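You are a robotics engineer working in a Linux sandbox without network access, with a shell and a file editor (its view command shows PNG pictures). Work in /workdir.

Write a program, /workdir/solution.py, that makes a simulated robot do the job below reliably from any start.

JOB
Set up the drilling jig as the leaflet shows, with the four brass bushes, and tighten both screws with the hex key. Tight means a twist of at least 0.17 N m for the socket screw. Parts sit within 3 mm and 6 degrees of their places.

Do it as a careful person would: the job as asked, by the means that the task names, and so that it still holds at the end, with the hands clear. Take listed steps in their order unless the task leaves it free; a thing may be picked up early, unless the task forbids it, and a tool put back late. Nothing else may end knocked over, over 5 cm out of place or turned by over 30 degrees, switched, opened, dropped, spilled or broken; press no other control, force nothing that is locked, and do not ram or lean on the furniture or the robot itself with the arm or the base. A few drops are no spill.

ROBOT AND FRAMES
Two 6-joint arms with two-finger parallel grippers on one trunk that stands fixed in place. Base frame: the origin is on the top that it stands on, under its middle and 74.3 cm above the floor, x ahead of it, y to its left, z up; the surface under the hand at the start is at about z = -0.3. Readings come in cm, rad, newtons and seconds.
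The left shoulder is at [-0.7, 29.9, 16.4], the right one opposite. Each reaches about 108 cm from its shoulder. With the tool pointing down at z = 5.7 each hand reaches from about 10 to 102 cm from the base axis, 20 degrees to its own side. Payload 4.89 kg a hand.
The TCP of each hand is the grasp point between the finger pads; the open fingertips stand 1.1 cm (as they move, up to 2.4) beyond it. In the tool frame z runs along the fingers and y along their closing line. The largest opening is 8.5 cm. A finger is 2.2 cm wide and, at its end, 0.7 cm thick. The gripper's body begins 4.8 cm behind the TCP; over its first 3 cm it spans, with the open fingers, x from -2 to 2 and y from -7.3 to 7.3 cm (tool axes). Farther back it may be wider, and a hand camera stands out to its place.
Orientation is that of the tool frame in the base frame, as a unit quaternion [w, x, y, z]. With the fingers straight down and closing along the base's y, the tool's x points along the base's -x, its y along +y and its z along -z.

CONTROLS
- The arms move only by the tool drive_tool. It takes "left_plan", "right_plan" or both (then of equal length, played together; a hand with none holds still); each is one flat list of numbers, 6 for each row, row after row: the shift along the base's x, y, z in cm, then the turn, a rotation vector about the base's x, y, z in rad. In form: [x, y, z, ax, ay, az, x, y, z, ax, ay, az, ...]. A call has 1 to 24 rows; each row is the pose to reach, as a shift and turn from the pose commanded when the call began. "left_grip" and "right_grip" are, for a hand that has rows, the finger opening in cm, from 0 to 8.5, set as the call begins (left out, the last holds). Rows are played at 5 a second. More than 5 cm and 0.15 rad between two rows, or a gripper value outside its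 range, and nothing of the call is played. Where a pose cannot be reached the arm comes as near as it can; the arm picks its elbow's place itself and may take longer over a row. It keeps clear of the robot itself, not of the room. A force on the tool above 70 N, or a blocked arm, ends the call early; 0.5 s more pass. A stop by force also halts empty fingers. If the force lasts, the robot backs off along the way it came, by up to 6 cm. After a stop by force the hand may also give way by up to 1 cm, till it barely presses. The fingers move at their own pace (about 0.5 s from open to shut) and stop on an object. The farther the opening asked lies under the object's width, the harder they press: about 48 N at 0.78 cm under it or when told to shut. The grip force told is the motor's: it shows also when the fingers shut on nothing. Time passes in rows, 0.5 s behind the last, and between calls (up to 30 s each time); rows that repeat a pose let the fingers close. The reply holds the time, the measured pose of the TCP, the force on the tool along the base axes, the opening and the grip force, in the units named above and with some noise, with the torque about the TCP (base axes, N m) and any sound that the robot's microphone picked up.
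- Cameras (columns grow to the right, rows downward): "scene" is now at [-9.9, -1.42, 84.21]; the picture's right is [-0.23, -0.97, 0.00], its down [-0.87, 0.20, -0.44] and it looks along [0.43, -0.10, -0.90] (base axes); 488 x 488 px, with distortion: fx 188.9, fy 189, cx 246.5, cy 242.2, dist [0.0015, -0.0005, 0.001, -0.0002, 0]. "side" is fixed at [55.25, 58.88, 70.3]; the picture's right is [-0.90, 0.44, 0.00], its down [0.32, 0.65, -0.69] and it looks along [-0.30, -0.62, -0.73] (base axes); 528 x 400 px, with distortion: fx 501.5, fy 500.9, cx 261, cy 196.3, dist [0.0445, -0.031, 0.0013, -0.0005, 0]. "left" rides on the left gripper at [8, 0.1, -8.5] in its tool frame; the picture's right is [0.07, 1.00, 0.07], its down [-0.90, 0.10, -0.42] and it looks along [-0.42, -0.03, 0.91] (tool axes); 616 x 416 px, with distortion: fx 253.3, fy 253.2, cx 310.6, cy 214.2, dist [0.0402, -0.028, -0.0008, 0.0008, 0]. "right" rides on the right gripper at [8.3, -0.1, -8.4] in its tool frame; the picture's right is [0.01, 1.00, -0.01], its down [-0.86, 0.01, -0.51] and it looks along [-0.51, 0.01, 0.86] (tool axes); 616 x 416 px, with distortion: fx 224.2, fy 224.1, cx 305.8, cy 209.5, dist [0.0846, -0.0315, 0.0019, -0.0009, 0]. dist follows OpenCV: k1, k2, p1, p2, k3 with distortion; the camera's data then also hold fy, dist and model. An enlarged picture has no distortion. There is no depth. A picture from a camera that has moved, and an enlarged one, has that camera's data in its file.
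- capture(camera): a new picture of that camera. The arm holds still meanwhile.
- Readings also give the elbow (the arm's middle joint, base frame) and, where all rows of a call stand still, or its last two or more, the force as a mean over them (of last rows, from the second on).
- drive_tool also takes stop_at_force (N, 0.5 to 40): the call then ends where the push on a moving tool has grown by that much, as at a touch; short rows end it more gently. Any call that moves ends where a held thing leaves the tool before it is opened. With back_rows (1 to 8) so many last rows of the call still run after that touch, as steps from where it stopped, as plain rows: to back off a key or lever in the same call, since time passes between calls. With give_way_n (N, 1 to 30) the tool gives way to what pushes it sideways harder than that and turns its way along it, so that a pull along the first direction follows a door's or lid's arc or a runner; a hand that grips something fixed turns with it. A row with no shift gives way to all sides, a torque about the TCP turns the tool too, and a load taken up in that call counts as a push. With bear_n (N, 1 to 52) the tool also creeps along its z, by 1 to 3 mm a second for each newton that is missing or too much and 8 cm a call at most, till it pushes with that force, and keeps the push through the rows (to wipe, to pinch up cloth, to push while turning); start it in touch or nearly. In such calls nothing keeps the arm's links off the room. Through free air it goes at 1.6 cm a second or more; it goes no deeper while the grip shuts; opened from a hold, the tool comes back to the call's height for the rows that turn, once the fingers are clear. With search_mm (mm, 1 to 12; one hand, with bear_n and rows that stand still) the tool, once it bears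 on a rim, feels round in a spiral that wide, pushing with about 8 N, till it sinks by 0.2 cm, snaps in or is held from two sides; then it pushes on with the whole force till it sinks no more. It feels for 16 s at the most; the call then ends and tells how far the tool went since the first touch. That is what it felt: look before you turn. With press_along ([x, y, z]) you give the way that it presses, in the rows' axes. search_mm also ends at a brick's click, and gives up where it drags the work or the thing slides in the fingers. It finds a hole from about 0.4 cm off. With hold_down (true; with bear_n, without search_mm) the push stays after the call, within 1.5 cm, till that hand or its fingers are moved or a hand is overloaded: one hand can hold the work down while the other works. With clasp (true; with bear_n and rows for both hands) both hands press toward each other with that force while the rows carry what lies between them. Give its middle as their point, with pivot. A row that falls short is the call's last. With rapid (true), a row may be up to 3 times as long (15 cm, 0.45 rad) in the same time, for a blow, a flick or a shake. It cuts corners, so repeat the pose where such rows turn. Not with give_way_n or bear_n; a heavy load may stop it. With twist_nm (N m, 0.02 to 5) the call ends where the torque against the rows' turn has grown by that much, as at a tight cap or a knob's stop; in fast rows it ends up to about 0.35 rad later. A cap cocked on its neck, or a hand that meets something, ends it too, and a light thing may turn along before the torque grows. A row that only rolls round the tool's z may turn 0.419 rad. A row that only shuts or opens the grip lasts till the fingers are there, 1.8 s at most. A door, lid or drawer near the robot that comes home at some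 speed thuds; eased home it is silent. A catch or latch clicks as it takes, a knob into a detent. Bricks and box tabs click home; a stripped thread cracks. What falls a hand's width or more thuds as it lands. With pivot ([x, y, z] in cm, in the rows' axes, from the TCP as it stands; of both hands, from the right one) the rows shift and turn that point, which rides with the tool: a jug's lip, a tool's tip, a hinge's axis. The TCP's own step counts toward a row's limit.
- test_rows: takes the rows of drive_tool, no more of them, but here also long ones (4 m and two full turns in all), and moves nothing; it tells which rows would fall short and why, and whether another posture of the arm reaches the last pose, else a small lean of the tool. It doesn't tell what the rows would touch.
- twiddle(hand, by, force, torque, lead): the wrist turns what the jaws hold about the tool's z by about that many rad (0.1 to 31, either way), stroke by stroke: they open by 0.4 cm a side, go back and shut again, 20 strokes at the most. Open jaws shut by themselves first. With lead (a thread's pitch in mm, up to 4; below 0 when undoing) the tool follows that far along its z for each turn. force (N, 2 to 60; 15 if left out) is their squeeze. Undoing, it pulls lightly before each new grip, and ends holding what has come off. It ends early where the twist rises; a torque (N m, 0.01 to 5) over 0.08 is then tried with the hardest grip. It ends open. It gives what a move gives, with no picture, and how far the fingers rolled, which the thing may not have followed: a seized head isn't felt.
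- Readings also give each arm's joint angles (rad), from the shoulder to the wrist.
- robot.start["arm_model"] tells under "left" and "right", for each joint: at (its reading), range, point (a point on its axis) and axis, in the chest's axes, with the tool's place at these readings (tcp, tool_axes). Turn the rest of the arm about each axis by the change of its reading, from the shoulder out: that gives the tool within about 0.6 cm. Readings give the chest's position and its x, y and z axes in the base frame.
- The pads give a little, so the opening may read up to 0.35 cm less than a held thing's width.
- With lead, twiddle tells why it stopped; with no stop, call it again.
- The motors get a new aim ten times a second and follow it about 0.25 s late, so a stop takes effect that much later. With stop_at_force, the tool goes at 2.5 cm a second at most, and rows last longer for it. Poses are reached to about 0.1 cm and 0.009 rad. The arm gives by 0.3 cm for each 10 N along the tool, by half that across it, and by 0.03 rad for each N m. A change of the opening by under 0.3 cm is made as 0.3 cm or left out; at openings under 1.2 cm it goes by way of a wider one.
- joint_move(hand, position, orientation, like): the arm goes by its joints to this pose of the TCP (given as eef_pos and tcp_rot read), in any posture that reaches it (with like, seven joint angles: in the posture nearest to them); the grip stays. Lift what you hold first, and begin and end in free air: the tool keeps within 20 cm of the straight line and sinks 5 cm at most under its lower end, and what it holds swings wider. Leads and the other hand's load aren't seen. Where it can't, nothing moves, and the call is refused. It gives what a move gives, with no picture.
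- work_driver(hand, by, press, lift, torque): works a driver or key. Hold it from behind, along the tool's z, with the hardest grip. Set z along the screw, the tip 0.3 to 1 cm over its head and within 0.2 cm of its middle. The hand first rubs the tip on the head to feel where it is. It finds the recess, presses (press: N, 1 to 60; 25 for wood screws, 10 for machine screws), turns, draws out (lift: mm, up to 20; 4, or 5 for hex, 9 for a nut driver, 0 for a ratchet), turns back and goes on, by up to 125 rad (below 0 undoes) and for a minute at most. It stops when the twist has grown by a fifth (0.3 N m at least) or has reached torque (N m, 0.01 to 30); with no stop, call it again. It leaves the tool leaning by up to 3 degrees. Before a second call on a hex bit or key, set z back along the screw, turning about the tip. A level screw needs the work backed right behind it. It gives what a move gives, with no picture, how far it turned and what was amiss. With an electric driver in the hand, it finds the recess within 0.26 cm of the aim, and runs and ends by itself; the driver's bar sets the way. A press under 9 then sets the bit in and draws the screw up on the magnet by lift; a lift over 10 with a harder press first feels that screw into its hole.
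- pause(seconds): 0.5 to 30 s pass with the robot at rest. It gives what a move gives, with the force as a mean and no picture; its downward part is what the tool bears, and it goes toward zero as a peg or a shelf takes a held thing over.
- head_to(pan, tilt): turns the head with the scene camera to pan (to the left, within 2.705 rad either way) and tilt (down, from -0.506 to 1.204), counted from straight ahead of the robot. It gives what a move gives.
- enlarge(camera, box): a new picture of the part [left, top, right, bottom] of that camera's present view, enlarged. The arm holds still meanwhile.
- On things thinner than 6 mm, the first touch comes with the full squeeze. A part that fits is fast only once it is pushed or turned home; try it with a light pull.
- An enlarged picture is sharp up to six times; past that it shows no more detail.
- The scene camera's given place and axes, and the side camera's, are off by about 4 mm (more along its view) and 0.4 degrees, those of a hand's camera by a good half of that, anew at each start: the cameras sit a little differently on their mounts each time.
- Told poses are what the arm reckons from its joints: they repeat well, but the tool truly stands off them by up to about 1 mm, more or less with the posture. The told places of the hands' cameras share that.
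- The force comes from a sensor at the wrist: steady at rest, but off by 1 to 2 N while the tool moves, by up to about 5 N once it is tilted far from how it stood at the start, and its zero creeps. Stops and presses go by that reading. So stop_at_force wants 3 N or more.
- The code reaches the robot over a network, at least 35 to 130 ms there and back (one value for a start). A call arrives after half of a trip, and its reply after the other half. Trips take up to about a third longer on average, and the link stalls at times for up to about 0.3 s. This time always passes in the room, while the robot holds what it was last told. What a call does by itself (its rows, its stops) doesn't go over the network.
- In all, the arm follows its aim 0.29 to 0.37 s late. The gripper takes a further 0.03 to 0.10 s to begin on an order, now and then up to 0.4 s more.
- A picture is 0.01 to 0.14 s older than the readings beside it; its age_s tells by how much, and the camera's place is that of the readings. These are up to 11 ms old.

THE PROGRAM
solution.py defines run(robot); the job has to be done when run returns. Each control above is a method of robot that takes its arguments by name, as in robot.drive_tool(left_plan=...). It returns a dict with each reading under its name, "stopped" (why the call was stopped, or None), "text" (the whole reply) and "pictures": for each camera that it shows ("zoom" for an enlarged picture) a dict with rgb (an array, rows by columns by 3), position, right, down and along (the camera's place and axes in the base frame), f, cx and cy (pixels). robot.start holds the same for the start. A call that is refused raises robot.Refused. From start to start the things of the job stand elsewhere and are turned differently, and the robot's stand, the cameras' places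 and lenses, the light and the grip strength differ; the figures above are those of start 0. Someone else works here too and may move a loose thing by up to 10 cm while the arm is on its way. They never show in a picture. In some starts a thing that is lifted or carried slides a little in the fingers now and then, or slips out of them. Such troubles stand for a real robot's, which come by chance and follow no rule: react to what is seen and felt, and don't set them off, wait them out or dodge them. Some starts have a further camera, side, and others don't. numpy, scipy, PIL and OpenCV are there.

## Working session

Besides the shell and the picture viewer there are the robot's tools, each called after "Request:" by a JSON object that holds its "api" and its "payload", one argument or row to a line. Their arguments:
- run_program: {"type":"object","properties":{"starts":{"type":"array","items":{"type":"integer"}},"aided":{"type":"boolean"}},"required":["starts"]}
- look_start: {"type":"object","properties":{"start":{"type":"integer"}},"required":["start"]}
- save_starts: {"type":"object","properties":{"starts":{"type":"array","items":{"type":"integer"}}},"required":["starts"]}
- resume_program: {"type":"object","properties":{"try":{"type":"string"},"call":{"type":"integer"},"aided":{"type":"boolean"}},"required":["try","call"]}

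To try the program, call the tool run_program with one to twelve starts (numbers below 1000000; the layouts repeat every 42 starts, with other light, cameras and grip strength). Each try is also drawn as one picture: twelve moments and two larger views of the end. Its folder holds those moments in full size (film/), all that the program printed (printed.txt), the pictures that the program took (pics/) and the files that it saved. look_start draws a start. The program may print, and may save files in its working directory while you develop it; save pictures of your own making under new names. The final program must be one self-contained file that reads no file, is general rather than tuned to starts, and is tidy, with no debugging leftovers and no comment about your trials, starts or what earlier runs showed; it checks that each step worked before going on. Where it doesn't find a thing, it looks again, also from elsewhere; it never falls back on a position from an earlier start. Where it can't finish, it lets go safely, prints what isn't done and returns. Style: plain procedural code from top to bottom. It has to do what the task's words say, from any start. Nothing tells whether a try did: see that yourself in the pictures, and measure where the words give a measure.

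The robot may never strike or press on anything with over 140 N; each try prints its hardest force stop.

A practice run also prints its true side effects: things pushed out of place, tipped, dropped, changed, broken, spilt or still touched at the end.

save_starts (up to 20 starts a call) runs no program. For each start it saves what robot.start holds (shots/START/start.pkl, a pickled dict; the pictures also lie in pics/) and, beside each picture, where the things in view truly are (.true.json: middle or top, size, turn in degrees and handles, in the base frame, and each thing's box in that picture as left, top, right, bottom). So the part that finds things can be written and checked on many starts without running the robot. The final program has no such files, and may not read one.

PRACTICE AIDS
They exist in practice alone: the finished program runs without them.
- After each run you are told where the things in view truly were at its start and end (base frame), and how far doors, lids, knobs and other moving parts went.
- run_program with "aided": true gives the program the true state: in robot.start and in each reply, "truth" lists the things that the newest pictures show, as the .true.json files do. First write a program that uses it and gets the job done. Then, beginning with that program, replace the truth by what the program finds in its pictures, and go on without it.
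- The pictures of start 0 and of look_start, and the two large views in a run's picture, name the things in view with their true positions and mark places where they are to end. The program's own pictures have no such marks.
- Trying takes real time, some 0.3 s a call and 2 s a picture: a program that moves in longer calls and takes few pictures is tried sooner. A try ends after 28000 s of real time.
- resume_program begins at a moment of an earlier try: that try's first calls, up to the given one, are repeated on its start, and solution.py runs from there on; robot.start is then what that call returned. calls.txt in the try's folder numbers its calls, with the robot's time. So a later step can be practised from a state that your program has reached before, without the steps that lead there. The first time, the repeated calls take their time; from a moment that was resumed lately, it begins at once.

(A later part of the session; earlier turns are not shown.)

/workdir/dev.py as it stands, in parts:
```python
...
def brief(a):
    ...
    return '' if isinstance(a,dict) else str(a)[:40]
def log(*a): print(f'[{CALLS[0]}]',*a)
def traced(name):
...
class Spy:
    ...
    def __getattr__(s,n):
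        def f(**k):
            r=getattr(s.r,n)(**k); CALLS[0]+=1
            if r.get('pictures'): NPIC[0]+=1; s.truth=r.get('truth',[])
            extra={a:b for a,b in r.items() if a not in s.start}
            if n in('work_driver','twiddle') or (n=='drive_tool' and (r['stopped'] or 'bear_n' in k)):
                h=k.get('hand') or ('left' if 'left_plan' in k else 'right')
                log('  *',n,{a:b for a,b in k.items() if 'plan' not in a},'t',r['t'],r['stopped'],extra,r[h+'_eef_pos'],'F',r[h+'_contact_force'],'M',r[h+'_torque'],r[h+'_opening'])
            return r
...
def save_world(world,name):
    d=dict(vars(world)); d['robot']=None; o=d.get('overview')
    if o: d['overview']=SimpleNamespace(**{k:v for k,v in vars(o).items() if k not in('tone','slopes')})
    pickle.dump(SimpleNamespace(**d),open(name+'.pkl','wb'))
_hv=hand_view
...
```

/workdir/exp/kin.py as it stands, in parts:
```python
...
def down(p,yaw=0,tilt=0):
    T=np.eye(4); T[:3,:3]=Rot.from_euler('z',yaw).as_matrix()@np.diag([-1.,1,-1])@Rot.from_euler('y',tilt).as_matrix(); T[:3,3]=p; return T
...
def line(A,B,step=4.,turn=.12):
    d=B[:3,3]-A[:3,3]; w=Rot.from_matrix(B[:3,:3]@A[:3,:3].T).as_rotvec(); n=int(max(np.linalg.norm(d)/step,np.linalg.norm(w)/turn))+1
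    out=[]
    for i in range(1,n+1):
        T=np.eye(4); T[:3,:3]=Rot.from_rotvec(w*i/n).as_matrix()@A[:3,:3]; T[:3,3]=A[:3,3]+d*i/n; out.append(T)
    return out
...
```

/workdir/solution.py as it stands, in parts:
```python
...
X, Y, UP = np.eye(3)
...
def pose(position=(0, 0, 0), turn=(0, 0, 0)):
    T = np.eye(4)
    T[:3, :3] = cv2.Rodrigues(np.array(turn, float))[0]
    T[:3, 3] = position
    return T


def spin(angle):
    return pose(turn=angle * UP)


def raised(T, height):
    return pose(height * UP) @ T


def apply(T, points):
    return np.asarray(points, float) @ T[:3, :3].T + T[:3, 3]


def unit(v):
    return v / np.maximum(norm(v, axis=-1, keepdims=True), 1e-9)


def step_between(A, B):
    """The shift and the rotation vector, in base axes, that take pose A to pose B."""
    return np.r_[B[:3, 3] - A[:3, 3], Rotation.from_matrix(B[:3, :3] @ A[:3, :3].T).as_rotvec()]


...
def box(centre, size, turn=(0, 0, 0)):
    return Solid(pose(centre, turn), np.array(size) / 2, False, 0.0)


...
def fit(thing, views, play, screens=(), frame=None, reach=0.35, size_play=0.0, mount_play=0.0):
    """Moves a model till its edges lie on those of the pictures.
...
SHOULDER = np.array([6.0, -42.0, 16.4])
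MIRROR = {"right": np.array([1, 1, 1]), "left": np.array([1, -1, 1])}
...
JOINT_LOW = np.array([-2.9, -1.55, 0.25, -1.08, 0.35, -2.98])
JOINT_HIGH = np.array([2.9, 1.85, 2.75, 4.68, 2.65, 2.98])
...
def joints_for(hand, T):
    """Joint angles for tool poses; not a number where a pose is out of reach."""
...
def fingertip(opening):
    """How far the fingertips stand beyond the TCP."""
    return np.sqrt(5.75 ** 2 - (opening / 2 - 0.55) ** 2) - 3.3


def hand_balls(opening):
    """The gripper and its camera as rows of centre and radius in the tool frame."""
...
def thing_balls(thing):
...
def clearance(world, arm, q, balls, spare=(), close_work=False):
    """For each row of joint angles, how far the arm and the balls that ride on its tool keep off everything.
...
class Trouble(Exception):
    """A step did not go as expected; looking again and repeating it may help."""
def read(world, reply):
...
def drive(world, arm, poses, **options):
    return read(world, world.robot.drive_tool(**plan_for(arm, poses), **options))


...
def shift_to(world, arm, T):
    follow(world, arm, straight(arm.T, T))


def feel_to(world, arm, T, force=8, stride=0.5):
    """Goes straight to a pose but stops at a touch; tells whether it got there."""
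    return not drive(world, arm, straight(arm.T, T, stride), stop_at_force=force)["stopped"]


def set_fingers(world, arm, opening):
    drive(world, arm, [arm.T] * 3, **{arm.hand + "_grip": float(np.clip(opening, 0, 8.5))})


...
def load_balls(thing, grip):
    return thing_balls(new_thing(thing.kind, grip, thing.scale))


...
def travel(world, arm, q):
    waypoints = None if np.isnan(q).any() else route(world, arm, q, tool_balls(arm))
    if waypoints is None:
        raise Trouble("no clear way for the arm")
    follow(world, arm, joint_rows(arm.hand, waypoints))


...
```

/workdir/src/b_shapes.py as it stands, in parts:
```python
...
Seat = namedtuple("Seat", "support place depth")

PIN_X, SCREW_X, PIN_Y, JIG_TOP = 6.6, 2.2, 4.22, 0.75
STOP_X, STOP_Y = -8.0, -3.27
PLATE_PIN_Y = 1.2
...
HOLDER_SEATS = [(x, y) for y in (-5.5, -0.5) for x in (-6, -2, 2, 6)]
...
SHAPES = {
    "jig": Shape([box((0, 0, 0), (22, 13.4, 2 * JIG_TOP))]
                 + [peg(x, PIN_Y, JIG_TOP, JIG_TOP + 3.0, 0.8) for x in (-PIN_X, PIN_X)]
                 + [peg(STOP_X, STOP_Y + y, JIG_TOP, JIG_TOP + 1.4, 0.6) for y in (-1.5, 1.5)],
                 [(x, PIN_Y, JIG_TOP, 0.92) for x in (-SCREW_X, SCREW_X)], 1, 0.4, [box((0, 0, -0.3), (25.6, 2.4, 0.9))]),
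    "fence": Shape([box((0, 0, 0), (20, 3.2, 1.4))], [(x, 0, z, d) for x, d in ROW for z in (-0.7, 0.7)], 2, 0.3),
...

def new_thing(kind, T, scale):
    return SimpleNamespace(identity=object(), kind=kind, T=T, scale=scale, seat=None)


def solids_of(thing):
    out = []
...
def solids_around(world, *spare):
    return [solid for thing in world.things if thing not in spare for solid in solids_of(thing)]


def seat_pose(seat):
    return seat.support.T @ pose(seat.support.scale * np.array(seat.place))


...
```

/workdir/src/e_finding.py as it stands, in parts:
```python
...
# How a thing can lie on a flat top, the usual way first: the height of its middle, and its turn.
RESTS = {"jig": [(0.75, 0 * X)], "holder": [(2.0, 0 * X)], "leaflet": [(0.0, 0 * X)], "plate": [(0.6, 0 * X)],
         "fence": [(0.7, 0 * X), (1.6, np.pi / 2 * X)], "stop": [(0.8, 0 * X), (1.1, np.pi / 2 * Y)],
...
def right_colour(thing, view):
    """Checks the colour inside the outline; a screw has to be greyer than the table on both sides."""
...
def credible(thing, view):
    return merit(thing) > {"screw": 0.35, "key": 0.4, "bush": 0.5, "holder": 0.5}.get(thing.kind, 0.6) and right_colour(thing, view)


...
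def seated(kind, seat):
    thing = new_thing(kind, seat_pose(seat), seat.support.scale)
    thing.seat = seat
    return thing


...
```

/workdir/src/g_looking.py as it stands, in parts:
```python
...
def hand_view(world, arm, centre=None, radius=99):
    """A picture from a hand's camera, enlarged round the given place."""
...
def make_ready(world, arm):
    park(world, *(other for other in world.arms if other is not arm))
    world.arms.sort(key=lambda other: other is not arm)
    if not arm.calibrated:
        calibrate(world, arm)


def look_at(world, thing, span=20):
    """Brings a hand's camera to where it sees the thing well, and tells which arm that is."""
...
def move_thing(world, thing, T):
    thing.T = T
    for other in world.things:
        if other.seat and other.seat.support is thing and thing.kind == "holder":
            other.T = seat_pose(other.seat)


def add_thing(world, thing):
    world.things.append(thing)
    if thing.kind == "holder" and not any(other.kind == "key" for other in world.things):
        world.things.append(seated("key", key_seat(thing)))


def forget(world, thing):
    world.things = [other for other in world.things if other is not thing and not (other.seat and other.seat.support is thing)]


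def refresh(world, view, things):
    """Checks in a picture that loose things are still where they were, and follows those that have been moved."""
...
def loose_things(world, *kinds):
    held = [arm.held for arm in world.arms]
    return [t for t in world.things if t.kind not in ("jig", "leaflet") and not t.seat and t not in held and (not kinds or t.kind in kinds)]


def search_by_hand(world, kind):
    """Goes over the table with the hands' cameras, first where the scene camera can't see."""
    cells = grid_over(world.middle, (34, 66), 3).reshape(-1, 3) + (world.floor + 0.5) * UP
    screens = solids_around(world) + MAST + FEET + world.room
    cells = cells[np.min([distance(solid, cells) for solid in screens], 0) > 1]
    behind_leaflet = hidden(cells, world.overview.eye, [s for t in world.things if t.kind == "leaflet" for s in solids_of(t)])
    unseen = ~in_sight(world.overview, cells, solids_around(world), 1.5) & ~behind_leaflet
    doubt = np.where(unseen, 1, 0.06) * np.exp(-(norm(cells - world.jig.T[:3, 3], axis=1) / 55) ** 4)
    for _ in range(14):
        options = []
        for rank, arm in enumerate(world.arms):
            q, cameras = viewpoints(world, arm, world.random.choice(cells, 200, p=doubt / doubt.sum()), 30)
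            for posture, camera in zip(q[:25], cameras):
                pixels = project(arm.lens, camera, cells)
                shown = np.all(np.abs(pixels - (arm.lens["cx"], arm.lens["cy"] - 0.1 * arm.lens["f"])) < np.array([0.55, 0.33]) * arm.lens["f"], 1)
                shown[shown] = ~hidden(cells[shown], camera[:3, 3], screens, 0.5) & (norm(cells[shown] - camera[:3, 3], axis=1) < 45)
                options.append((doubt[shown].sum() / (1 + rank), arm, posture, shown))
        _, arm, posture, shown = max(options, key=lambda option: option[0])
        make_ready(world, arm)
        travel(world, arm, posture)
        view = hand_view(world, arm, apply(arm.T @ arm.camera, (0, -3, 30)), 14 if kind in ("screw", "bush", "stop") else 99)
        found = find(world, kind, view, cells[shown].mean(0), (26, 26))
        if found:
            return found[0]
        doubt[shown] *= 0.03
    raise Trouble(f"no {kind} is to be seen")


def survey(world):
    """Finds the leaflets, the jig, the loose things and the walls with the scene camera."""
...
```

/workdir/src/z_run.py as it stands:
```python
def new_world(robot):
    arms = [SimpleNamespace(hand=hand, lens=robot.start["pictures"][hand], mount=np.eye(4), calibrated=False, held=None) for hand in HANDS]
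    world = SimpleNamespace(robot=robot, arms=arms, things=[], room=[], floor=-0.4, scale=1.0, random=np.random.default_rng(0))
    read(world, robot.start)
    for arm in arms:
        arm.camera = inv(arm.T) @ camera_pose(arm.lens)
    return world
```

Request:
{"api": "run_program", "payload": {
  "starts": [0,22],
  "aided": true
}}

```text
start 0: the program ran to its end; ended at 131 s after 83 calls; force stops 0; side effects: none; picture: runs/014_start0/film.png
truly, at the start (base frame, cm): jig fence middle [24.1, 11.6, 0.4], turned -176.0 degrees; side stop middle [18.5, -8.2, 0.5], turned -136.0 degrees; bush plate middle [44.1, 23.1, 0.3], turned -39.0 degrees; brass bush middle [21.9, -27.9, 3.8], turned -165.0 degrees; brass bush middle [21.8, -31.8, 3.8], turned -159.0 degrees; brass bush middle [21.8, -35.8, 3.8], turned -128.0 degrees; brass bush middle [21.7, -39.8, 3.8], turned 151.0 degrees; socket screw middle [24.4, -51.4, 0.2], turned -113.0 degrees; socket screw middle [10.4, -21.5, 0.2], turned -173.0 degrees; leaflet middle [54.2, -19.0, 12.4], turned -81.0 degrees; hex key middle [33.2, -31.0, 5.7], turned -91.0 degrees; black bush middle [26.8, -31.9, 3.8], turned -91.0 degrees; bush holder middle [27.2, -33.9, 1.7], turned -91.0 degrees; black bush middle [26.8, -27.9, 3.8], turned -91.0 degrees
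truly, at the end (base frame, cm): jig fence middle [24.1, 11.6, 0.4], turned -176.0 degrees; side stop middle [18.5, -8.2, 0.5], turned -136.0 degrees; bush plate middle [44.1, 23.1, 0.3], turned -39.0 degrees; brass bush middle [21.9, -27.9, 3.8], turned -165.0 degrees; brass bush middle [21.8, -31.8, 3.8], turned -159.0 degrees; brass bush middle [21.8, -35.8, 3.8], turned -128.0 degrees; brass bush middle [21.7, -39.8, 3.8], turned 151.0 degrees; socket screw middle [24.4, -51.4, 0.2], turned -113.0 degrees; socket screw middle [10.4, -21.5, 0.2], turned -173.0 degrees; black bush middle [26.8, -27.9, 3.8], turned -91.0 degrees; hex key middle [33.2, -31.0, 5.7], turned -91.0 degrees; black bush middle [26.8, -31.9, 3.8], turned -91.0 degrees; bush holder middle [27.2, -33.9, 1.7], turned -91.0 degrees; leaflet middle [54.2, -19.0, 12.4], turned -81.0 degrees
[15] find  holder  [ 28.   -10.79   0.  ] [32 64] -> [<holder [ 27.82 -33.95   1.63] yaw -90.8 tilt 0.0 m0.79 s1.00>]
[15] find  plate  [ 28.   -10.79   0.  ] [32 64] -> [<plate [44.87 23.74  0.2 ] yaw -38.5 tilt 0.0 m0.98 s1.00>]
[15] find  fence  [ 28.   -10.79   0.  ] [32 64] -> [<fence [24.47 12.13  0.31] yaw 3.6 tilt 0.0 m0.81 s1.00>]
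[15] find  stop  [ 28.   -10.79   0.  ] [32 64] -> [<stop [18.88 -7.86  0.41] yaw 45.2 tilt 0.0 m0.95 s1.00>]
[15] find  screw  [ 28.   -10.79   0.  ] [32 64] -> [<screw [ 24.94 -51.67   0.11] yaw 142.8 tilt 84.2 m0.56 s1.00> <screw [ 10.74 -21.45   0.11] yaw 123.4 tilt 84.2 m0.53 s1.00>]
[15] scale 1.0063367252519413 <jig [30.01 -9.53  0.35] yaw -93.3 tilt 0.0 m0.77 s1.00>
[39] calibrate  left -> None
[39] left mount [-0.06  0.19 -0.35  0.54 -0.08  0.26] scale 0.9869 floor -0.028 <jig [29.39 -9.77  0.71] yaw -93.4 tilt 0.0 m0.77 s1.00>
[47]   * drive_tool {'stop_at_force': 4} t 78.1 stopped in row 14 (left hand): the force on the tool changed by as much as was asked; the commanded pose now lies on the row's line, as far along as the tool got {"left joints allow a turn about the tool's z of": [2.269, -3.665], 'stopped in row 14 (left hand)': "the force on the tool changed by as much as was asked; the commanded pose now lies on the row's line, as far along as the tool got"} [29.4, -9.76, 3.91] F [-0.1, -0.2, 1.1] M [0.01, -0.03, 0.02] 0.0
[47] touch: above 0.03745372928008095 [ 0.3 -0.1  0.5]
[75] calibrate  right -> None
[75] right mount [-0.07 -0.07  0.01 -0.17  0.07  0.17] scale 0.9869 floor -0.028 <jig [29.38 -9.84  0.83] yaw -93.6 tilt 0.0 m0.77 s1.00>
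[81]   * drive_tool {'stop_at_force': 4} t 129.3 stopped in row 13 (right hand): the force on the tool changed by as much as was asked; the commanded pose now lies on the row's line, as far along as the tool got {"right joints allow a turn about the tool's z of": [0.698, -5.236], 'stopped in row 13 (right hand)': "the force on the tool changed by as much as was asked; the commanded pose now lies on the row's line, as far along as the tool got"} [29.4, -9.84, 3.97] F [0.2, 0.8, 0.4] M [-0.13, 0.0, 0.03] 0.0
[81] touch: above -0.01914643579467601 [0.4 0.8 0. ]

start 22: the program ran to its end; ended at 159 s after 96 calls; force stops 0; side effects: none; picture: runs/014_start22/film.png
truly, at the start (base frame, cm): jig fence middle [32.9, -27.7, -0.3], turned -117.0 degrees; side stop middle [12.2, -69.8, -0.2], turned -80.0 degrees; bush plate middle [15.4, -21.3, -0.4], turned -106.0 degrees; brass bush middle [20.8, -79.1, 3.0], turned 78.0 degrees; brass bush middle [21.5, -83.0, 3.0], turned 46.0 degrees; brass bush middle [22.1, -86.8, 3.0], turned 54.0 degrees; brass bush middle [22.8, -90.7, 3.0], turned -107.0 degrees; socket screw middle [7.7, -98.5, -0.5], turned -163.0 degrees; socket screw middle [0.7, -80.6, -0.5], turned -175.0 degrees; hex key middle [32.5, -80.1, 4.9], turned -81.0 degrees; cabinet leg middle [33.6, 3.2, 4.4], turned -93.0 degrees; black bush middle [26.3, -82.2, 3.0], turned -81.0 degrees; leaflet middle [59.5, 9.2, 12.4], turned -93.0 degrees; bush holder middle [27.2, -84.0, 1.0], turned -81.0 degrees; black bush middle [25.7, -78.3, 3.0], turned -81.0 degrees; cabinet leg middle [34.0, 11.8, 4.4], turned -93.0 degrees
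truly, at the end (base frame, cm): jig fence middle [32.9, -27.7, -0.3], turned -117.0 degrees; side stop middle [12.2, -69.8, -0.2], turned -80.0 degrees; bush plate middle [15.4, -21.3, -0.4], turned -106.0 degrees; brass bush middle [20.8, -79.1, 3.0], turned 78.0 degrees; brass bush middle [21.5, -83.0, 3.0], turned 46.0 degrees; brass bush middle [22.1, -86.8, 3.0], turned 54.0 degrees; brass bush middle [22.8, -90.7, 3.0], turned -107.0 degrees; socket screw middle [7.7, -98.5, -0.5], turned -163.0 degrees; socket screw middle [0.7, -80.6, -0.5], turned -175.0 degrees; black bush middle [25.7, -78.3, 3.0], turned -81.0 degrees; black bush middle [26.3, -82.2, 3.0], turned -81.0 degrees
[20] find  holder  [ 28.   -48.61   0.  ] [32 64] -> [<holder [ 26.75 -83.93   1.58] yaw -80.5 tilt 0.0 m0.79 s0.84> <holder [ 27.37 -87.62   1.57] yaw -80.5 tilt 0.0 m0.66 s0.71>]
[20] find  plate  [ 28.   -48.61   0.  ] [32 64] -> [<plate [ 15.17 -21.52   0.17] yaw -106.4 tilt 0.0 m0.92 s1.00>]
[20] find  fence  [ 28.   -48.61   0.  ] [32 64] -> [<fence [ 32.57 -27.88   0.28] yaw -116.6 tilt 0.0 m1.00 s1.00> <fence [ 34.5  -24.01   0.29] yaw 63.4 tilt 0.0 m0.67 s1.00> <fence [ 30.62 -31.76   0.29] yaw -116.6 tilt 0.0 m0.66 s1.00>]
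[20] find  stop  [ 28.   -48.61   0.  ] [32 64] -> [<stop [ 11.79 -69.84   0.39] yaw 99.7 tilt 0.0 m1.00 s1.00>]
[20] find  screw  [ 28.   -48.61   0.  ] [32 64] -> []
[20] find  screw  [ 28.   -48.61   0.  ] [32 64] -> []
[20] scale 0.9860774652396628 <jig [ 25.8  -58.36   0.35] yaw -92.7 tilt 0.0 m0.87 s0.90>
[42] calibrate  left -> None
[42] left mount [ 0.1   0.37 -0.53 -0.09 -0.24  0.89] scale 1.0008 floor -0.742 <jig [ 25.98 -58.21   0.01] yaw -93.4 tilt 0.0 m0.87 s0.90>
[75] calibrate  right -> None
[75] right mount [ 0.04  0.02 -0.26  0.18  0.    0.69] scale 1.0008 floor -0.742 <jig [ 25.92 -58.2    0.07] yaw -93.2 tilt 0.0 m0.87 s0.90>
[81]   * drive_tool {'stop_at_force': 4} t 139.3 stopped in row 15 (right hand): the force on the tool changed by as much as was asked; the commanded pose now lies on the row's line, as far along as the tool got {"right joints allow a turn about the tool's z of": [0.873, -5.236], 'stopped in row 15 (right hand)': "the force on the tool changed by as much as was asked; the commanded pose now lies on the row's line, as far along as the tool got"} [25.86, -58.21, 3.14] F [0.1, 0.1, 1.1] M [-0.02, 0.02, 0.03] 0.0
[81] touch: above -0.10159468572345709 [-0.3 -0.3  0.7]
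[86] find  screw  [  3.62 -61.53  -0.24] [26 26] -> []
[91] find  screw  [ 27.61 -99.07  -0.24] [26 26] -> [<screw [  7.48 -98.36  -0.23] yaw -54.7 tilt 84.2 m0.55 s1.00> <screw [  21.23 -119.15   -0.23] yaw 0.2 tilt 84.2 m0.44 s1.00>]
[91] search_by_hand  screw -> <screw [  7.48 -98.36  -0.23] yaw -54.7 tilt 84.2 m0.55 s1.00>
[96] find  screw  [  2.36 -67.62  -0.24] [26 26] -> [<screw [  0.62 -80.53  -0.23] yaw 80.1 tilt 84.2 m0.66 s1.00>]
[96] search_by_hand  screw -> <screw [  0.62 -80.53  -0.23] yaw 80.1 tilt 84.2 m0.66 s1.00>
```

```bash
cd /workdir && python3 - <<'E'
s=open('/workdir/src/b_shapes.py').read()
s=s.replace("4.22, 0.75","4.22, 0.9").replace("box((0, 0, -0.3), (25.6","box((0, 0, -0.45), (25.6")
s=s.replace("\n}\n\n\ndef new_thing","\n}\nSHAPES[\"other bush\"] = SHAPES[\"bush\"]\n\n\ndef new_thing")
open('/workdir/src/b_shapes.py','w').write(s)
s=open('/workdir/src/e_finding.py').read()
s=s.replace('"jig": [(0.75,','"jig": [(JIG_TOP,')
open('/workdir/src/e_finding.py','w').write(s)
s=open('/workdir/src/g_looking.py').read()
s=s.replace("""    for _ in range(14):
        options""","""    if kind in world.last_seen:
        doubt += 5 * np.exp(-(norm((cells - world.last_seen.pop(kind))[:, :2], axis=1) / 12) ** 2)
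    for _ in range(14):
        options""")
s=s.replace("""def forget(world, thing):
""","""def forget(world, thing):
    world.last_seen[thing.kind] = thing.T[:3, 3]
""")
open('/workdir/src/g_looking.py','w').write(s)
s=open('/workdir/dev.py').read()
s=s.replace("extra={a:b for a,b in r.items() if a not in s.start}","extra={a:b for a,b in r.items() if a not in s.start and 'stopped in' not in a and 'allow a turn' not in a}").replace("r['t'],r['stopped'],extra","r['t'],(r['stopped'] or '').split('; the commanded')[0].replace('the force on the tool changed by as much as was asked','touch'),extra")
open('/workdir/dev.py','w').write(s)
E
cat > src/h_handling.py <<'E'
# ---------------------------------------------------------------- picking and placing

# point: what comes between the pads. reach: how far below it the fingers go. cost: how much worse than the best grip.
Grip = namedtuple("Grip", "point axis width reach cost")

ALL_ROUND = [apply(spin(a), Y) for a in np.arange(6) * np.pi / 6]
GRIPS = {
    "fence": [Grip(x * X, Y, 3.2, 0.42, abs(x) / 3) for x in (0, -2, 2, -4, 4, -6, 6)],
    "plate": [Grip(x * X, Y, 5.6, 0.38, abs(x) / 3) for x in (0, -2, 2, -4, 4, -6, 6)],
    "stop": [Grip(y * Y, X, 2.2, 0.5, abs(y) / 3) for y in (0, -1.4, 1.4)] + [Grip(0 * X, Y, 5.6, 0.5, 0.6)],
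    "screw": [Grip(1.7 * UP, axis, 1.3, 0.5, 0) for axis in ALL_ROUND],
    "bush": [Grip(0.7 * UP, axis, 1.6, 0.45, 0) for axis in ALL_ROUND],
    "key": [Grip(4.6 * UP, Y, 2.0, 2.2, 0)],
}


def grasps(thing, grip, tilts):
    """Tool poses that take a thing by this grip, leaning by each of the tilts about the closing line."""
    poses = []
    for y in np.outer((1, -1), thing.T[:3, :3] @ grip.axis):
        for tilt in tilts if abs(y[2]) < 0.4 else ():
            z = apply(pose(turn=tilt * y), unit(y[2] * y - UP))
            x = np.cross(y, z)
            reach = grip.reach * thing.scale
            from_edge = min(1.1, 0.5 * reach / (abs(np.sin(tilt)) + 1e-6))
            from_tip = (reach - from_edge * abs(np.sin(tilt))) / np.cos(tilt)
            T = pose(apply(thing.T, grip.point * thing.scale) + np.sign(x[2]) * (1.1 - from_edge) * x
                     - (fingertip(grip.width * thing.scale) - from_tip) * z)
            T[:3, :3] = np.c_[x, y, z]
            poses.append(T)
    return np.reshape(poses, (-1, 4, 4))


def backed(T, share=1.0):
    """The poses from which the tool comes in to, and leaves, the given ones."""
    T = np.array(T)
    T[..., :3, 3] += share * (2 * UP - 5.5 * T[..., :3, 2])
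    return T


def seatings(kind, seat):
    """All the poses in which a thing sits properly in a seat."""
    count = 24 if kind in ("screw", "bush") or (kind, seat.support.kind) == ("key", "screw") else 1
    flips = [pose(turn=np.pi * axis) for axis in (X, Y, UP)] if kind in ("fence", "stop") else []
    return seat_pose(seat) @ np.array([spin(2 * np.pi * k / count) for k in range(count)] + flips)


def pose_costs(world, arm, thing, poses, opening, rise):
    """How awkward it is to work with the fingers at each of these poses; infinite where it can't be done."""
    balls = hand_balls(opening)
    q = joints_for(arm.hand, poses)
    gap = np.where(poses[:, 2, 2] < -0.34, clearance(world, arm, q, balls, [thing], True), -9)
    for way, close in ((backed(poses, 0.2), True), (backed(poses), False), (raised(poses, rise + 4), False)):
        open_ = gap > 0
        gap[open_] = np.minimum(gap[open_], clearance(world, arm, joints_for(arm.hand, way[open_]), balls, [thing], close))
    near_limit = np.maximum(0.3 - np.minimum(q - JOINT_LOW, JOINT_HIGH - q), 0).sum(1)
    return np.where(gap > 0, 4 * np.exp(-np.abs(gap) / 0.7) + 3 * near_limit + 1.2 * np.arccos(np.clip(-poses[:, 2, 2], -1, 1)) ** 2, np.inf)


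def best_seating(world, arm, thing, held, width, seat):
    """The cheapest way to bring a thing, held in the given way, into a seat: its cost and the tool's pose."""
    poses = seatings(thing.kind, seat) @ inv(held)
    costs = pose_costs(world, arm, thing, poses, width + 0.6, seat.depth)
    above = clearance(world, arm, joints_for(arm.hand, raised(poses, seat.depth + 4)), load_balls(thing, held), [thing])
    costs[above < 0.3] = np.inf
    return costs.min(), poses[costs.argmin()]


def choose_grasp(world, thing, seats, tilts=np.arange(-8, 9) * 0.15):
    """The arm and grasp with which a thing can best be taken and brought to the seats; None if there is none."""
    options = []
    for rank, arm in enumerate(world.arms):
        for grip, room in itertools.product(GRIPS[thing.kind], (1.4, 0.6)):
            poses = grasps(thing, grip, tilts)
            width = grip.width * thing.scale
            costs = pose_costs(world, arm, thing, poses, width + room, thing.seat.depth if thing.seat else 0)
            costs += grip.cost + 0.8 * rank + 0.3 / room + 0.5 * np.abs(poses[:, 2, 0]) + 0.05 * world.random.random(len(poses))
            options += [SimpleNamespace(cost=cost, arm=arm, held=inv(T) @ thing.T, width=width, opening=width + room)
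                        for cost, T in zip(costs, poses) if np.isfinite(cost)]
    best, best_cost = None, np.inf
    for option in sorted(options, key=lambda option: option.cost):
        if option.cost + 0.8 * len(seats) > best_cost:
            break
        cost = option.cost + 1.5 * sum(best_seating(world, option.arm, thing, option.held, option.width, seat)[0] for seat in seats)
        if cost < best_cost:
            best, best_cost = option, cost
    return best


def extent(thing):
    return norm(thing_balls(thing)[:, :3] - thing.T[:3, 3], axis=1).max() + 1.5


def inspect(world, arm, thing):
    """Looks at a thing and its neighbours from where the hand is, and corrects their poses."""
    refresh(world, hand_view(world, arm), [other for other in loose_things(world) if norm(other.T[:3, 3] - thing.T[:3, 3]) < 20])
    if thing in world.things:
        view = hand_view(world, arm, thing.T[:3, 3], extent(thing) + 1)
        turned = [pose(thing.T[:3, 3], a * UP) @ pose(-thing.T[:3, 3]) @ thing.T for a in (0, np.pi)[:1 + (thing.kind == "screw")]]
        play = [0.3, 0.3, 0.03, 0, 0, 0 if thing.kind == "bush" and thing.seat else 0.1]
        found = max((fit(new_thing(thing.kind, T, thing.scale), [view], play, solids_around(world, thing), reach=reach)
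                     for T in turned for reach in (0.2, 0.5)), key=merit)
        if credible(found, view):
            thing.T = found.T
            return
        forget(world, thing)
    raise Trouble(f"the {thing.kind} is not where it was seen")


def still_held(arm):
    return arm.held and abs(arm.opening - arm.width + 0.1) < 0.45


def measure_grip(world, arm, view=None):
    """Sees how the thing lies in the fingers."""
    thing = arm.held
    if not still_held(arm):
        raise Trouble(f"the {thing.kind} is not in the fingers")
    view = view or hand_view(world, arm, thing.T[:3, 3], extent(thing))
    frame = arm.T @ pose((fingertip(arm.opening) - 0.5) * UP)
    best = None
    for slide, turn in itertools.product((0, 0.35, 0.7, -0.35), (0, 0.12, -0.12, 0.25, -0.25)):
        guess = new_thing(thing.kind, raised(frame @ pose(turn=turn * Y) @ inv(frame) @ thing.T, -slide), thing.scale)
        found = fit(guess, [view], [0.1, 0.05, 0.1, 0.01, 0.05, 0.01], solids_around(world, thing), frame, reach=0.25)
        if not best or found.match > best.match + 0.04:
            best = found
        if best.match > (0.5 if thing.kind in ("screw", "key") else 0.75):
            break
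    if best.match < 0.3:
        raise Trouble(f"the {thing.kind} lies badly in the fingers")
    thing.T, arm.grip = best.T, inv(arm.T) @ best.T
    return best


def pick(world, thing, seats, **limits):
    """Takes a thing so that it can be brought to the seats, and tells which arm holds it."""
    for _ in range(4):
        plan = choose_grasp(world, thing, seats, **limits)
        if not plan:
            raise Trouble(f"there is no way to grasp the {thing.kind}")
        arm = plan.arm
        make_ready(world, arm)
        set_fingers(world, arm, plan.opening)
        travel(world, arm, joints_for(arm.hand, backed(thing.T @ inv(plan.held)))[0])
        inspect(world, arm, thing)
        tool = thing.T @ inv(plan.held)
        off = step_between(arm.T, backed(tool))
        if norm(off[:3]) < 2 and norm(off[3:]) < 0.3 and pose_costs(world, arm, thing, tool[None], plan.opening, 0)[0] < plan.cost + 0.5:
            break
    else:
        raise Trouble(f"the {thing.kind} does not lie still")
    shift_to(world, arm, backed(tool, 0.45))
    if not feel_to(world, arm, tool, 6, 0.3) and norm(arm.T[:3, 3] - tool[:3, 3]) > 0.35:
        raise Trouble(f"the fingers met something beside the {thing.kind}")
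    set_fingers(world, arm, 0)
    rise = thing.seat.depth if thing.seat else 0
    arm.held, arm.grip, arm.width, thing.seat = thing, inv(arm.T) @ thing.T, plan.width, None
    if not still_held(arm):
        raise Trouble(f"the fingers missed the {thing.kind}")
    if not feel_to(world, arm, raised(arm.T, rise + 4), 35):
        raise Trouble(f"the {thing.kind} did not come up")
    measure_grip(world, arm)
    return arm


def aligned(thing, seat):
    """The pose in the seat that is nearest to how a thing is turned now."""
    poses = seatings(thing.kind, seat)
    T = poses[np.argmax((poses[:, :3, :3] * thing.T[:3, :3]).sum((1, 2)))]
    return T @ spin(step_between(T, thing.T)[5]) if len(poses) > 4 else T


def line_up(world, arm, seat):
    """Brings the held thing just above a seat, seeing both in one picture."""
    thing, support = arm.held, seat.support
    cost, tool = best_seating(world, arm, thing, arm.grip, arm.width, seat)
    if np.isinf(cost):
        raise Trouble(f"the {thing.kind} can't be brought to its place as it is held")
    if norm(step_between(arm.T, tool)[[0, 1, 3, 4, 5]]) > 1:
        travel(world, arm, joints_for(arm.hand, raised(tool, seat.depth + 4))[0])
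    for gap in (1.5, 0.4, 0.4, 0.4):
        shift_to(world, arm, raised(aligned(thing, seat), seat.depth + gap) @ inv(arm.grip))
        view = hand_view(world, arm, seat_pose(seat)[:3, 3] + (seat.depth - 5 * (thing.kind == "key")) * UP, 3 if thing.kind == "key" else extent(thing) + 1)
        measure_grip(world, arm, view)
        found = fit(support, [view], [0.1, 0.1, 0.03, 0, 0, 0.004], solids_around(world, support), reach=0.25)
        if found.match < 0.4:
            raise Trouble(f"the {support.kind} is not where it was seen")
        move_thing(world, support, found.T)
        off = step_between(thing.T, aligned(thing, seat))
        log("   off", off * [1, 1, 1, 57, 57, 57], brief(found))
        if gap < 1 and norm(off[:2]) < 0.08 and norm(off[3:]) < 0.025:
            break
    shift_to(world, arm, raised(aligned(thing, seat), seat.depth + 0.3) @ inv(arm.grip))


def lower(world, arm, seat):
    """Slides the held thing down into its seat, feeling for the way in if it catches; tells whether it is down."""
    thing, bottom = arm.held, seat_pose(seat)[2, 3]
    feel_to(world, arm, raised(aligned(thing, seat), -0.4) @ inv(arm.grip), 6, 0.2)
    log("   gap", thing.T[2, 3] - bottom)
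    if thing.T[2, 3] - bottom > 0.25:
        drive(world, arm, [arm.T] * 5, bear_n=12, search_mm=3, press_along=[0, 0, -1])
        log("   gap", thing.T[2, 3] - bottom)
        feel_to(world, arm, raised(arm.T, bottom - 0.4 - thing.T[2, 3]), 10, 0.2)
        log("   gap", thing.T[2, 3] - bottom)
    return thing.T[2, 3] - bottom < 0.25


def release(world, arm):
    thing, arm.held = arm.held, None
    set_fingers(world, arm, arm.width + 0.6)
    shift_to(world, arm, backed(arm.T))
    return thing


def put(world, arm, seat):
    for _ in range(3):
        line_up(world, arm, seat)
        if lower(world, arm, seat):
            return release(world, arm)
        feel_to(world, arm, raised(arm.T, seat_pose(seat)[2, 3] + seat.depth + 1.5 - arm.held.T[2, 3]), 35)
    raise Trouble(f"the {arm.held.kind} does not go in")


def confirm(world, arm, thing, seat):
    view = hand_view(world, arm, thing.T[:3, 3], extent(thing) + 2)
    found = fit(new_thing(thing.kind, aligned(thing, seat), thing.scale), [view], [0.1, 0.1, 0.1, 0, 0, 0.01], solids_around(world, thing), reach=0.2)
    log("   confirm", brief(found), step_between(aligned(thing, seat), found.T))
    thing.T, thing.seat = aligned(thing, seat), seat


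def take_stock(world, holder):
    """Sees which seats of the holder have brass bushes in them, and which have others."""
    arm = look_at(world, holder, 24)
    view = hand_view(world, arm, holder.T[:3, 3], 11)
    refresh(world, view, [holder])
    for x, y in HOLDER_SEATS:
        bush = seated("bush", Seat(holder, (x, y, 2.05), 1.1))
        found = fit(bush, [view], [0.1, 0.1, 0.03, 0, 0, 0], solids_around(world), reach=0.2)
        log("   stock", brief(found), right_colour(found, view))
        if found.match > 0.5:
            bush.kind = "bush" if right_colour(found, view) else "other bush"
            world.things.append(bush)


def locate(world, kind):
    known = [t for t in world.things if t.kind == kind and (not t.seat or t.seat.support.kind == "holder")]
    if not known:
        known = [search_by_hand(world, kind)]
        add_thing(world, known[0])
    return known[0]


def install(world, kind, seat):
    for _ in range(3):
        try:
            arm = pick(world, locate(world, kind), [seat])
            break
        except Trouble:
            if world.arms[0].held:
                raise
    thing = put(world, arm, seat)
    confirm(world, arm, thing, seat)
    return thing


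E
sed -i 's/floor=-0.4, scale=1.0,/floor=-0.4, scale=1.0, last_seen={},/' src/z_run.py
cat > exp/e7.py <<'E'
def run(robot):
    robot=Spy(robot); w=new_world(robot); survey(w); log('scale',w.scale,brief(w.jig))
    w.arms.sort(key=lambda arm: abs(norm(w.jig.T[:3,3]-SHOULDER*MIRROR[arm.hand])-50))
    make_ready(w,w.arms[0]); log('scale %.4f floor %.3f'%(w.scale,w.floor),brief(w.jig))
    holder=locate(w,'holder'); take_stock(w,holder)
    install(w,'fence',Seat(w.jig,(0,PIN_Y,JIG_TOP+.7),3.0))
    install(w,'stop',Seat(w.jig,(STOP_X,STOP_Y,JIG_TOP+.8),1.4))
    plate=install(w,'plate',Seat(w.jig,(0,PIN_Y-PLATE_PIN_Y,JIG_TOP+2.0),1.6))
    save_world(w,f'w{CALLS[0]}')
    for x in (-SCREW_X,SCREW_X): install(w,'screw',Seat(plate,(x,PLATE_PIN_Y,0.1),2.6))
    save_world(w,f'w{CALLS[0]}')
E
cat > build.sh <<'E'
#!/bin/bash
# usage: build.sh [extra files] ; with no argument builds the final program
cd /workdir; cat src/*.py "$@" > solution.py; python3 -c "import ast;ast.parse(open('solution.py').read())"
E
chmod +x build.sh
python3 - <<'E'
s=open('/workdir/dev.py').read()
s=s.replace("def log(*a): print(f'[{CALLS[0]}]',*a)","def log(*a): print(f'[{CALLS[0]}]',*a,file=open('log.txt','a'))")
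s=s.replace("    pickle.dump(SimpleNamespace(**d),open(name+'.pkl','wb'))","    P=pickle.Pickler(open(name+'.pkl','wb')); P.dispatch_table={Solid:lambda s:(SimpleNamespace,(),s._asdict()),Seat:lambda s:(SimpleNamespace,(),s._asdict())}; P.dump(SimpleNamespace(**d))\ndef load_world(robot,path):\n    w=pickle.load(open(path,'rb')); w.robot=robot; read(w,robot.start); return w")
open('/workdir/dev.py','w').write(s)
E
./build.sh dev.py exp/e7.py
```

```text
(no output)
```

Request:
{"api": "run_program", "payload": {
  "starts": [0],
  "aided": true
}}

```text
start 0: the program crashed; ended at 206 s after 130 calls; force stops 0; side effects: none; picture: runs/015_start0/film.png
truly, at the start (base frame, cm): jig fence middle [24.1, 11.6, 0.4], turned -176.0 degrees; side stop middle [18.5, -8.2, 0.5], turned -136.0 degrees; bush plate middle [44.1, 23.1, 0.3], turned -39.0 degrees; brass bush middle [21.9, -27.9, 3.8], turned -165.0 degrees; brass bush middle [21.8, -31.8, 3.8], turned -159.0 degrees; brass bush middle [21.8, -35.8, 3.8], turned -128.0 degrees; brass bush middle [21.7, -39.8, 3.8], turned 151.0 degrees; socket screw middle [24.4, -51.4, 0.2], turned -113.0 degrees; socket screw middle [10.4, -21.5, 0.2], turned -173.0 degrees; leaflet middle [54.2, -19.0, 12.4], turned -81.0 degrees; hex key middle [33.2, -31.0, 5.7], turned -91.0 degrees; black bush middle [26.8, -31.9, 3.8], turned -91.0 degrees; bush holder middle [27.2, -33.9, 1.7], turned -91.0 degrees; black bush middle [26.8, -27.9, 3.8], turned -91.0 degrees
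truly, at the end (base frame, cm): jig fence middle [33.6, -10.0, 2.2], turned -93.0 degrees; side stop middle [26.6, -1.7, 2.3], turned 87.0 degrees; bush plate middle [32.4, -10.0, 3.5], turned -93.0 degrees; brass bush middle [21.9, -27.9, 3.8], turned -165.0 degrees; brass bush middle [21.8, -31.8, 3.8], turned -159.0 degrees; brass bush middle [21.8, -35.8, 3.8], turned -128.0 degrees; brass bush middle [21.7, -39.8, 3.8], turned 151.0 degrees; socket screw middle [24.4, -51.4, 0.2], turned -113.0 degrees; socket screw middle [10.4, -21.5, 0.2], turned -173.0 degrees; black bush middle [26.8, -27.9, 3.8], turned -91.0 degrees; hex key middle [33.2, -31.0, 5.7], turned -91.0 degrees; leaflet middle [54.2, -19.0, 12.4], turned -81.0 degrees; black bush middle [26.8, -31.9, 3.8], turned -91.0 degrees; bush holder middle [27.2, -33.9, 1.7], turned -91.0 degrees
Traceback (most recent call last):
  File "solution.py", line 1296, in run
    for x in (-SCREW_X,SCREW_X): install(w,'screw',Seat(plate,(x,PLATE_PIN_Y,0.1),2.6))
                                 ~~~~~~~^^^^^^^^^^^^^^^^^^^^^^^^^^^^^^^^^^^^^^^^^^^^^^^
  File "solution.py", line 1253, in g
    try: r=f(*a,**k)
           ~^^^^^^^^
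  File "solution.py", line 1221, in install
    thing = put(world, arm, seat)
                       ^^^
UnboundLocalError: cannot access local variable 'arm' where it is not associated with a value
```

```bash
cd /workdir && tail -n +7 runs/015_start0/log.txt | cut -c1-210 | grep -v "choose_grasp\|line_up\|release\|\] confirm\|\] lower"
```

```text
[35] calibrate  right -> None
[35] scale 1.0054 floor -0.215 <jig [29.37 -9.84  0.69] yaw -93.5 tilt 0.0 m0.92 s1.00>
[37] look_at  <holder [ 27.81 -33.94   1.82] yaw -90.8 tilt 0.0 m0.78 s1.00> 24 -> right
[38] find  holder  [ 27.81 -33.94   1.82] [12 12] [<holder [ 27.81 -33.94   1.82] yaw -90.8 tilt 0.0 m0.78 s1.00>] -> [<holder [ 27.2  -33.96   1.7 ] yaw -91.0 tilt 0.0 m0.69 s0.88>]
[38]    stock <bush [ 21.8  -27.84   3.76] yaw -91.0 tilt 0.0 m0.73 s0.72> True
[38]    stock <bush [ 21.73 -31.85   3.76] yaw -91.0 tilt 0.0 m0.74 s0.70> True
[38]    stock <bush [ 21.71 -35.84   3.76] yaw -91.0 tilt 0.0 m0.75 s0.69> True
[38]    stock <bush [ 21.63 -39.84   3.76] yaw -91.0 tilt 0.0 m0.71 s0.67> True
[38]    stock <bush [ 26.85 -27.91   3.76] yaw -91.0 tilt 0.0 m0.80 s0.75> True
[38]    stock <bush [ 26.77 -31.91   3.76] yaw -91.0 tilt 0.0 m0.73 s0.73> False
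[38]    stock <bush [ 26.65 -35.98   3.76] yaw -91.0 tilt 0.0 m0.08 s0.90> True
[38]    stock <bush [ 26.59 -39.97   3.76] yaw -91.0 tilt 0.0 m0.09 s0.69> True
[42] find  fence  [24.46 12.13  0.5 ] [12 12] [<fence [24.46 12.13  0.5 ] yaw 3.6 tilt 0.0 m0.80 s1.00>] -> [<fence [24.23 11.5   0.51] yaw 3.4 tilt 0.0 m0.97 s1.00> <fence [28.57 11.77  0.5 ] yaw 3.4 tilt 0.0 
[49] measure_grip  right -> <fence [24.31 11.46  4.64] yaw 3.3 tilt 0.1 m0.96 s0.68>
[49] pick  <fence [24.31 11.46  4.64] yaw 3.3 tilt 0.1 m0.80 s1.00> [seat(jig,[0.   4.22 1.6 ])] -> right
[56] measure_grip  right  -> <fence [ 33.53 -10.01   6.85] yaw 86.5 tilt 0.2 m0.96 s0.68>
[56]    off [ 0.    0.   -4.54 -0.01 -0.19 -0.06] <jig [29.29 -9.74  0.7 ] yaw -93.6 tilt 0.0 m0.79 s0.30>
[59] measure_grip  right  -> <fence [ 33.52 -10.02   5.78] yaw 86.5 tilt 0.2 m0.96 s0.79>
[59]    off [-0.07  0.   -3.49  0.06 -0.15 -0.19] <jig [29.22 -9.74  0.68] yaw -93.7 tilt 0.0 m0.84 s0.52>
[62]   * drive_tool {'stop_at_force': 6} t 90.1 stopped in row 5 (right hand): touch {} [33.48, -10.09, 7.03] F [-0.3, 0.5, -2.0] M [-0.07, -0.03, 0.0] 3.17
[62]    gap 2.943062757367211
[63]   * drive_tool {'bear_n': 12, 'search_mm': 3, 'press_along': [0, 0, -1]} t 112.2  {'left_mean force': [-6.12, -0.53, -1.63], 'right_mean force': [0.94, 1.21, 3.83], 'the right tool went since the first tou
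[63]    gap 0.10386178228529896
[64]   * drive_tool {'stop_at_force': 10} t 113.4 stopped in row 3 (right hand): touch {} [33.59, -10.11, 4.2] F [0.0, 1.1, -1.5] M [0.03, -0.1, -0.19] 3.17
[64]    gap 0.11353101901794105
[68]    confirm <fence [ 33.59 -10.06   2.39] yaw 86.8 tilt 0.0 m0.97 s0.90> [ 0.14 -0.05  0.1   0.    0.    0.01]
[68] install  fence seat(jig,[0.   4.22 1.6 ]) -> <fence [ 33.45 -10.01   2.29] yaw 86.3 tilt 0.0 m0.80 s1.00>
[74] find  stop  [18.88 -7.86  0.59] [12 12] [<stop [18.88 -7.86  0.59] yaw -134.7 tilt 0.0 m0.95 s1.00>] -> [<stop [18.57 -8.27  0.59] yaw -136.1 tilt 0.0 m1.00 s1.00>]
[74] find  screw  [ 10.47 -21.43   0.3 ] [12 12] [<screw [ 10.47 -21.43   0.3 ] yaw -69.0 tilt 84.2 m0.56 s1.00>] -> [<screw [ 10.42 -21.74   0.3 ] yaw 104.7 tilt 84.2 m0.50 s1.00>]
[81] measure_grip  right -> <stop [18.43 -8.27  4.68] yaw -136.4 tilt 0.4 m0.98 s0.78>
[81] pick  <stop [18.43 -8.27  4.68] yaw -136.4 tilt 0.4 m0.95 s1.00> [seat(jig,[-8.   -3.27  1.7 ])] -> right
[86] measure_grip  right  -> <stop [26.45 -1.52  5.34] yaw 86.4 tilt 0.1 m0.91 s0.78>
[86]    off [ 0.08 -0.14 -2.96 -0.11  0.03 -0.01] <jig [29.3  -9.89  0.68] yaw -93.6 tilt 0.0 m0.98 s0.07>
[89] measure_grip  right  -> <stop [26.43 -1.61  4.15] yaw 86.3 tilt 0.1 m0.92 s0.78>
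[89]    off [ 0.11 -0.04 -1.76 -0.05 -0.02  0.05] <jig [29.32 -9.88  0.67] yaw -93.6 tilt 0.0 m1.00 s0.08>
[92] measure_grip  right  -> <stop [26.62 -1.66  4.22] yaw 86.3 tilt 0.5 m0.92 s0.78>
[92]    off [-0.07  0.   -1.84  0.47 -0.13  0.11] <jig [29.33 -9.89  0.67] yaw -93.6 tilt 0.0 m0.98 s0.07>
[95]   * drive_tool {'stop_at_force': 6} t 150.9 stopped in row 11 (right hand): touch {} [26.85, -1.74, 4.42] F [-0.3, 0.5, 1.2] M [-0.04, -0.13, 0.03] 2.16
[95]    gap 0.03815341113588655
[99]    confirm <stop [26.57 -1.69  2.34] yaw 86.4 tilt 0.0 m0.99 s0.88> [ 0.02 -0.04 -0.05  0.    0.   -0.  ]
[99] install  stop seat(jig,[-8.   -3.27  1.7 ]) -> <stop [26.55 -1.65  2.38] yaw 86.4 tilt 0.0 m0.95 s1.00>
[103] find  plate  [44.86 23.74  0.39] [12 12] [<plate [44.86 23.74  0.39] yaw -38.5 tilt 0.0 m0.97 s1.00>] -> [<plate [44.3  22.91  0.42] yaw -39.0 tilt 0.0 m0.92 s1.00>]
[110] measure_grip  right -> <plate [44.28 22.83  4.53] yaw -39.0 tilt 0.3 m0.86 s0.86>
[110] pick  <plate [44.28 22.83  4.53] yaw -39.0 tilt 0.3 m0.97 s1.00> [seat(jig,[0.   3.02 2.9 ])] -> right
[115] measure_grip  right  -> <plate [ 32.42 -10.04   6.71] yaw -93.7 tilt 0.3 m0.88 s0.85>
[115]    off [-0.13 -0.03 -3.12  0.16  0.25  0.16] <jig [29.26 -9.88  0.68] yaw -93.5 tilt 0.0 m0.93 s0.09>
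[118] measure_grip  right  -> <plate [ 32.21 -10.07   5.56] yaw -93.7 tilt 0.2 m0.88 s0.85>
[118]    off [ 0.08  0.01 -1.97  0.16 -0.14  0.2 ] <jig [29.26 -9.88  0.68] yaw -93.5 tilt 0.0 m0.93 s0.09>
[121] measure_grip  right  -> <plate [ 32.29 -10.11   5.58] yaw -93.7 tilt 0.1 m0.86 s0.85>
[121]    off [-0.02  0.05 -1.98  0.12 -0.09  0.23] <jig [29.24 -9.88  0.68] yaw -93.4 tilt 0.0 m0.93 s0.09>
[124]   * drive_tool {'stop_at_force': 6} t 182.8 stopped in row 6 (right hand): touch {} [32.39, -10.01, 6.56] F [0.0, 0.5, -3.8] M [-0.11, -0.11, -0.02] 5.57
[124]    gap 1.4324952448722565
[125]   * drive_tool {'bear_n': 12, 'search_mm': 3, 'press_along': [0, 0, -1]} t 201.2  {'left_mean force': [-6.13, -0.66, -1.71], 'right_mean force': [0.32, 0.36, 3.78], 'the right tool went since the first to
[125]    gap 0.04228443328856901
[126]   * drive_tool {'stop_at_force': 10} t 202.5 stopped in row 3 (right hand): touch {} [32.4, -10.13, 5.15] F [-0.2, 0.4, -2.5] M [0.03, -0.1, 0.05] 5.57
[126]    gap 0.02210358464497153
[130]    confirm <plate [ 32.35 -10.14   3.61] yaw -93.5 tilt 0.0 m0.92 s0.95> [ 0.09 -0.07  0.01  0.    0.   -0.  ]
[130] install  plate seat(jig,[0.   3.02 2.9 ]) -> <plate [ 32.27 -10.06   3.6 ] yaw -93.4 tilt 0.0 m0.97 s1.00>
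[130] pick  <screw [ 24.96 -51.64   0.3 ] yaw 142.1 tilt 84.2 m0.75 s1.00> [seat(plate,[-2.2  1.2  0.1])] TROUBLE there is no way to grasp the screw
[130] pick  <screw [ 24.96 -51.64   0.3 ] yaw 142.1 tilt 84.2 m0.75 s1.00> [seat(plate,[-2.2  1.2  0.1])] TROUBLE there is no way to grasp the screw
[130] pick  <screw [ 24.96 -51.64   0.3 ] yaw 142.1 tilt 84.2 m0.75 s1.00> [seat(plate,[-2.2  1.2  0.1])] TROUBLE there is no way to grasp the screw
```

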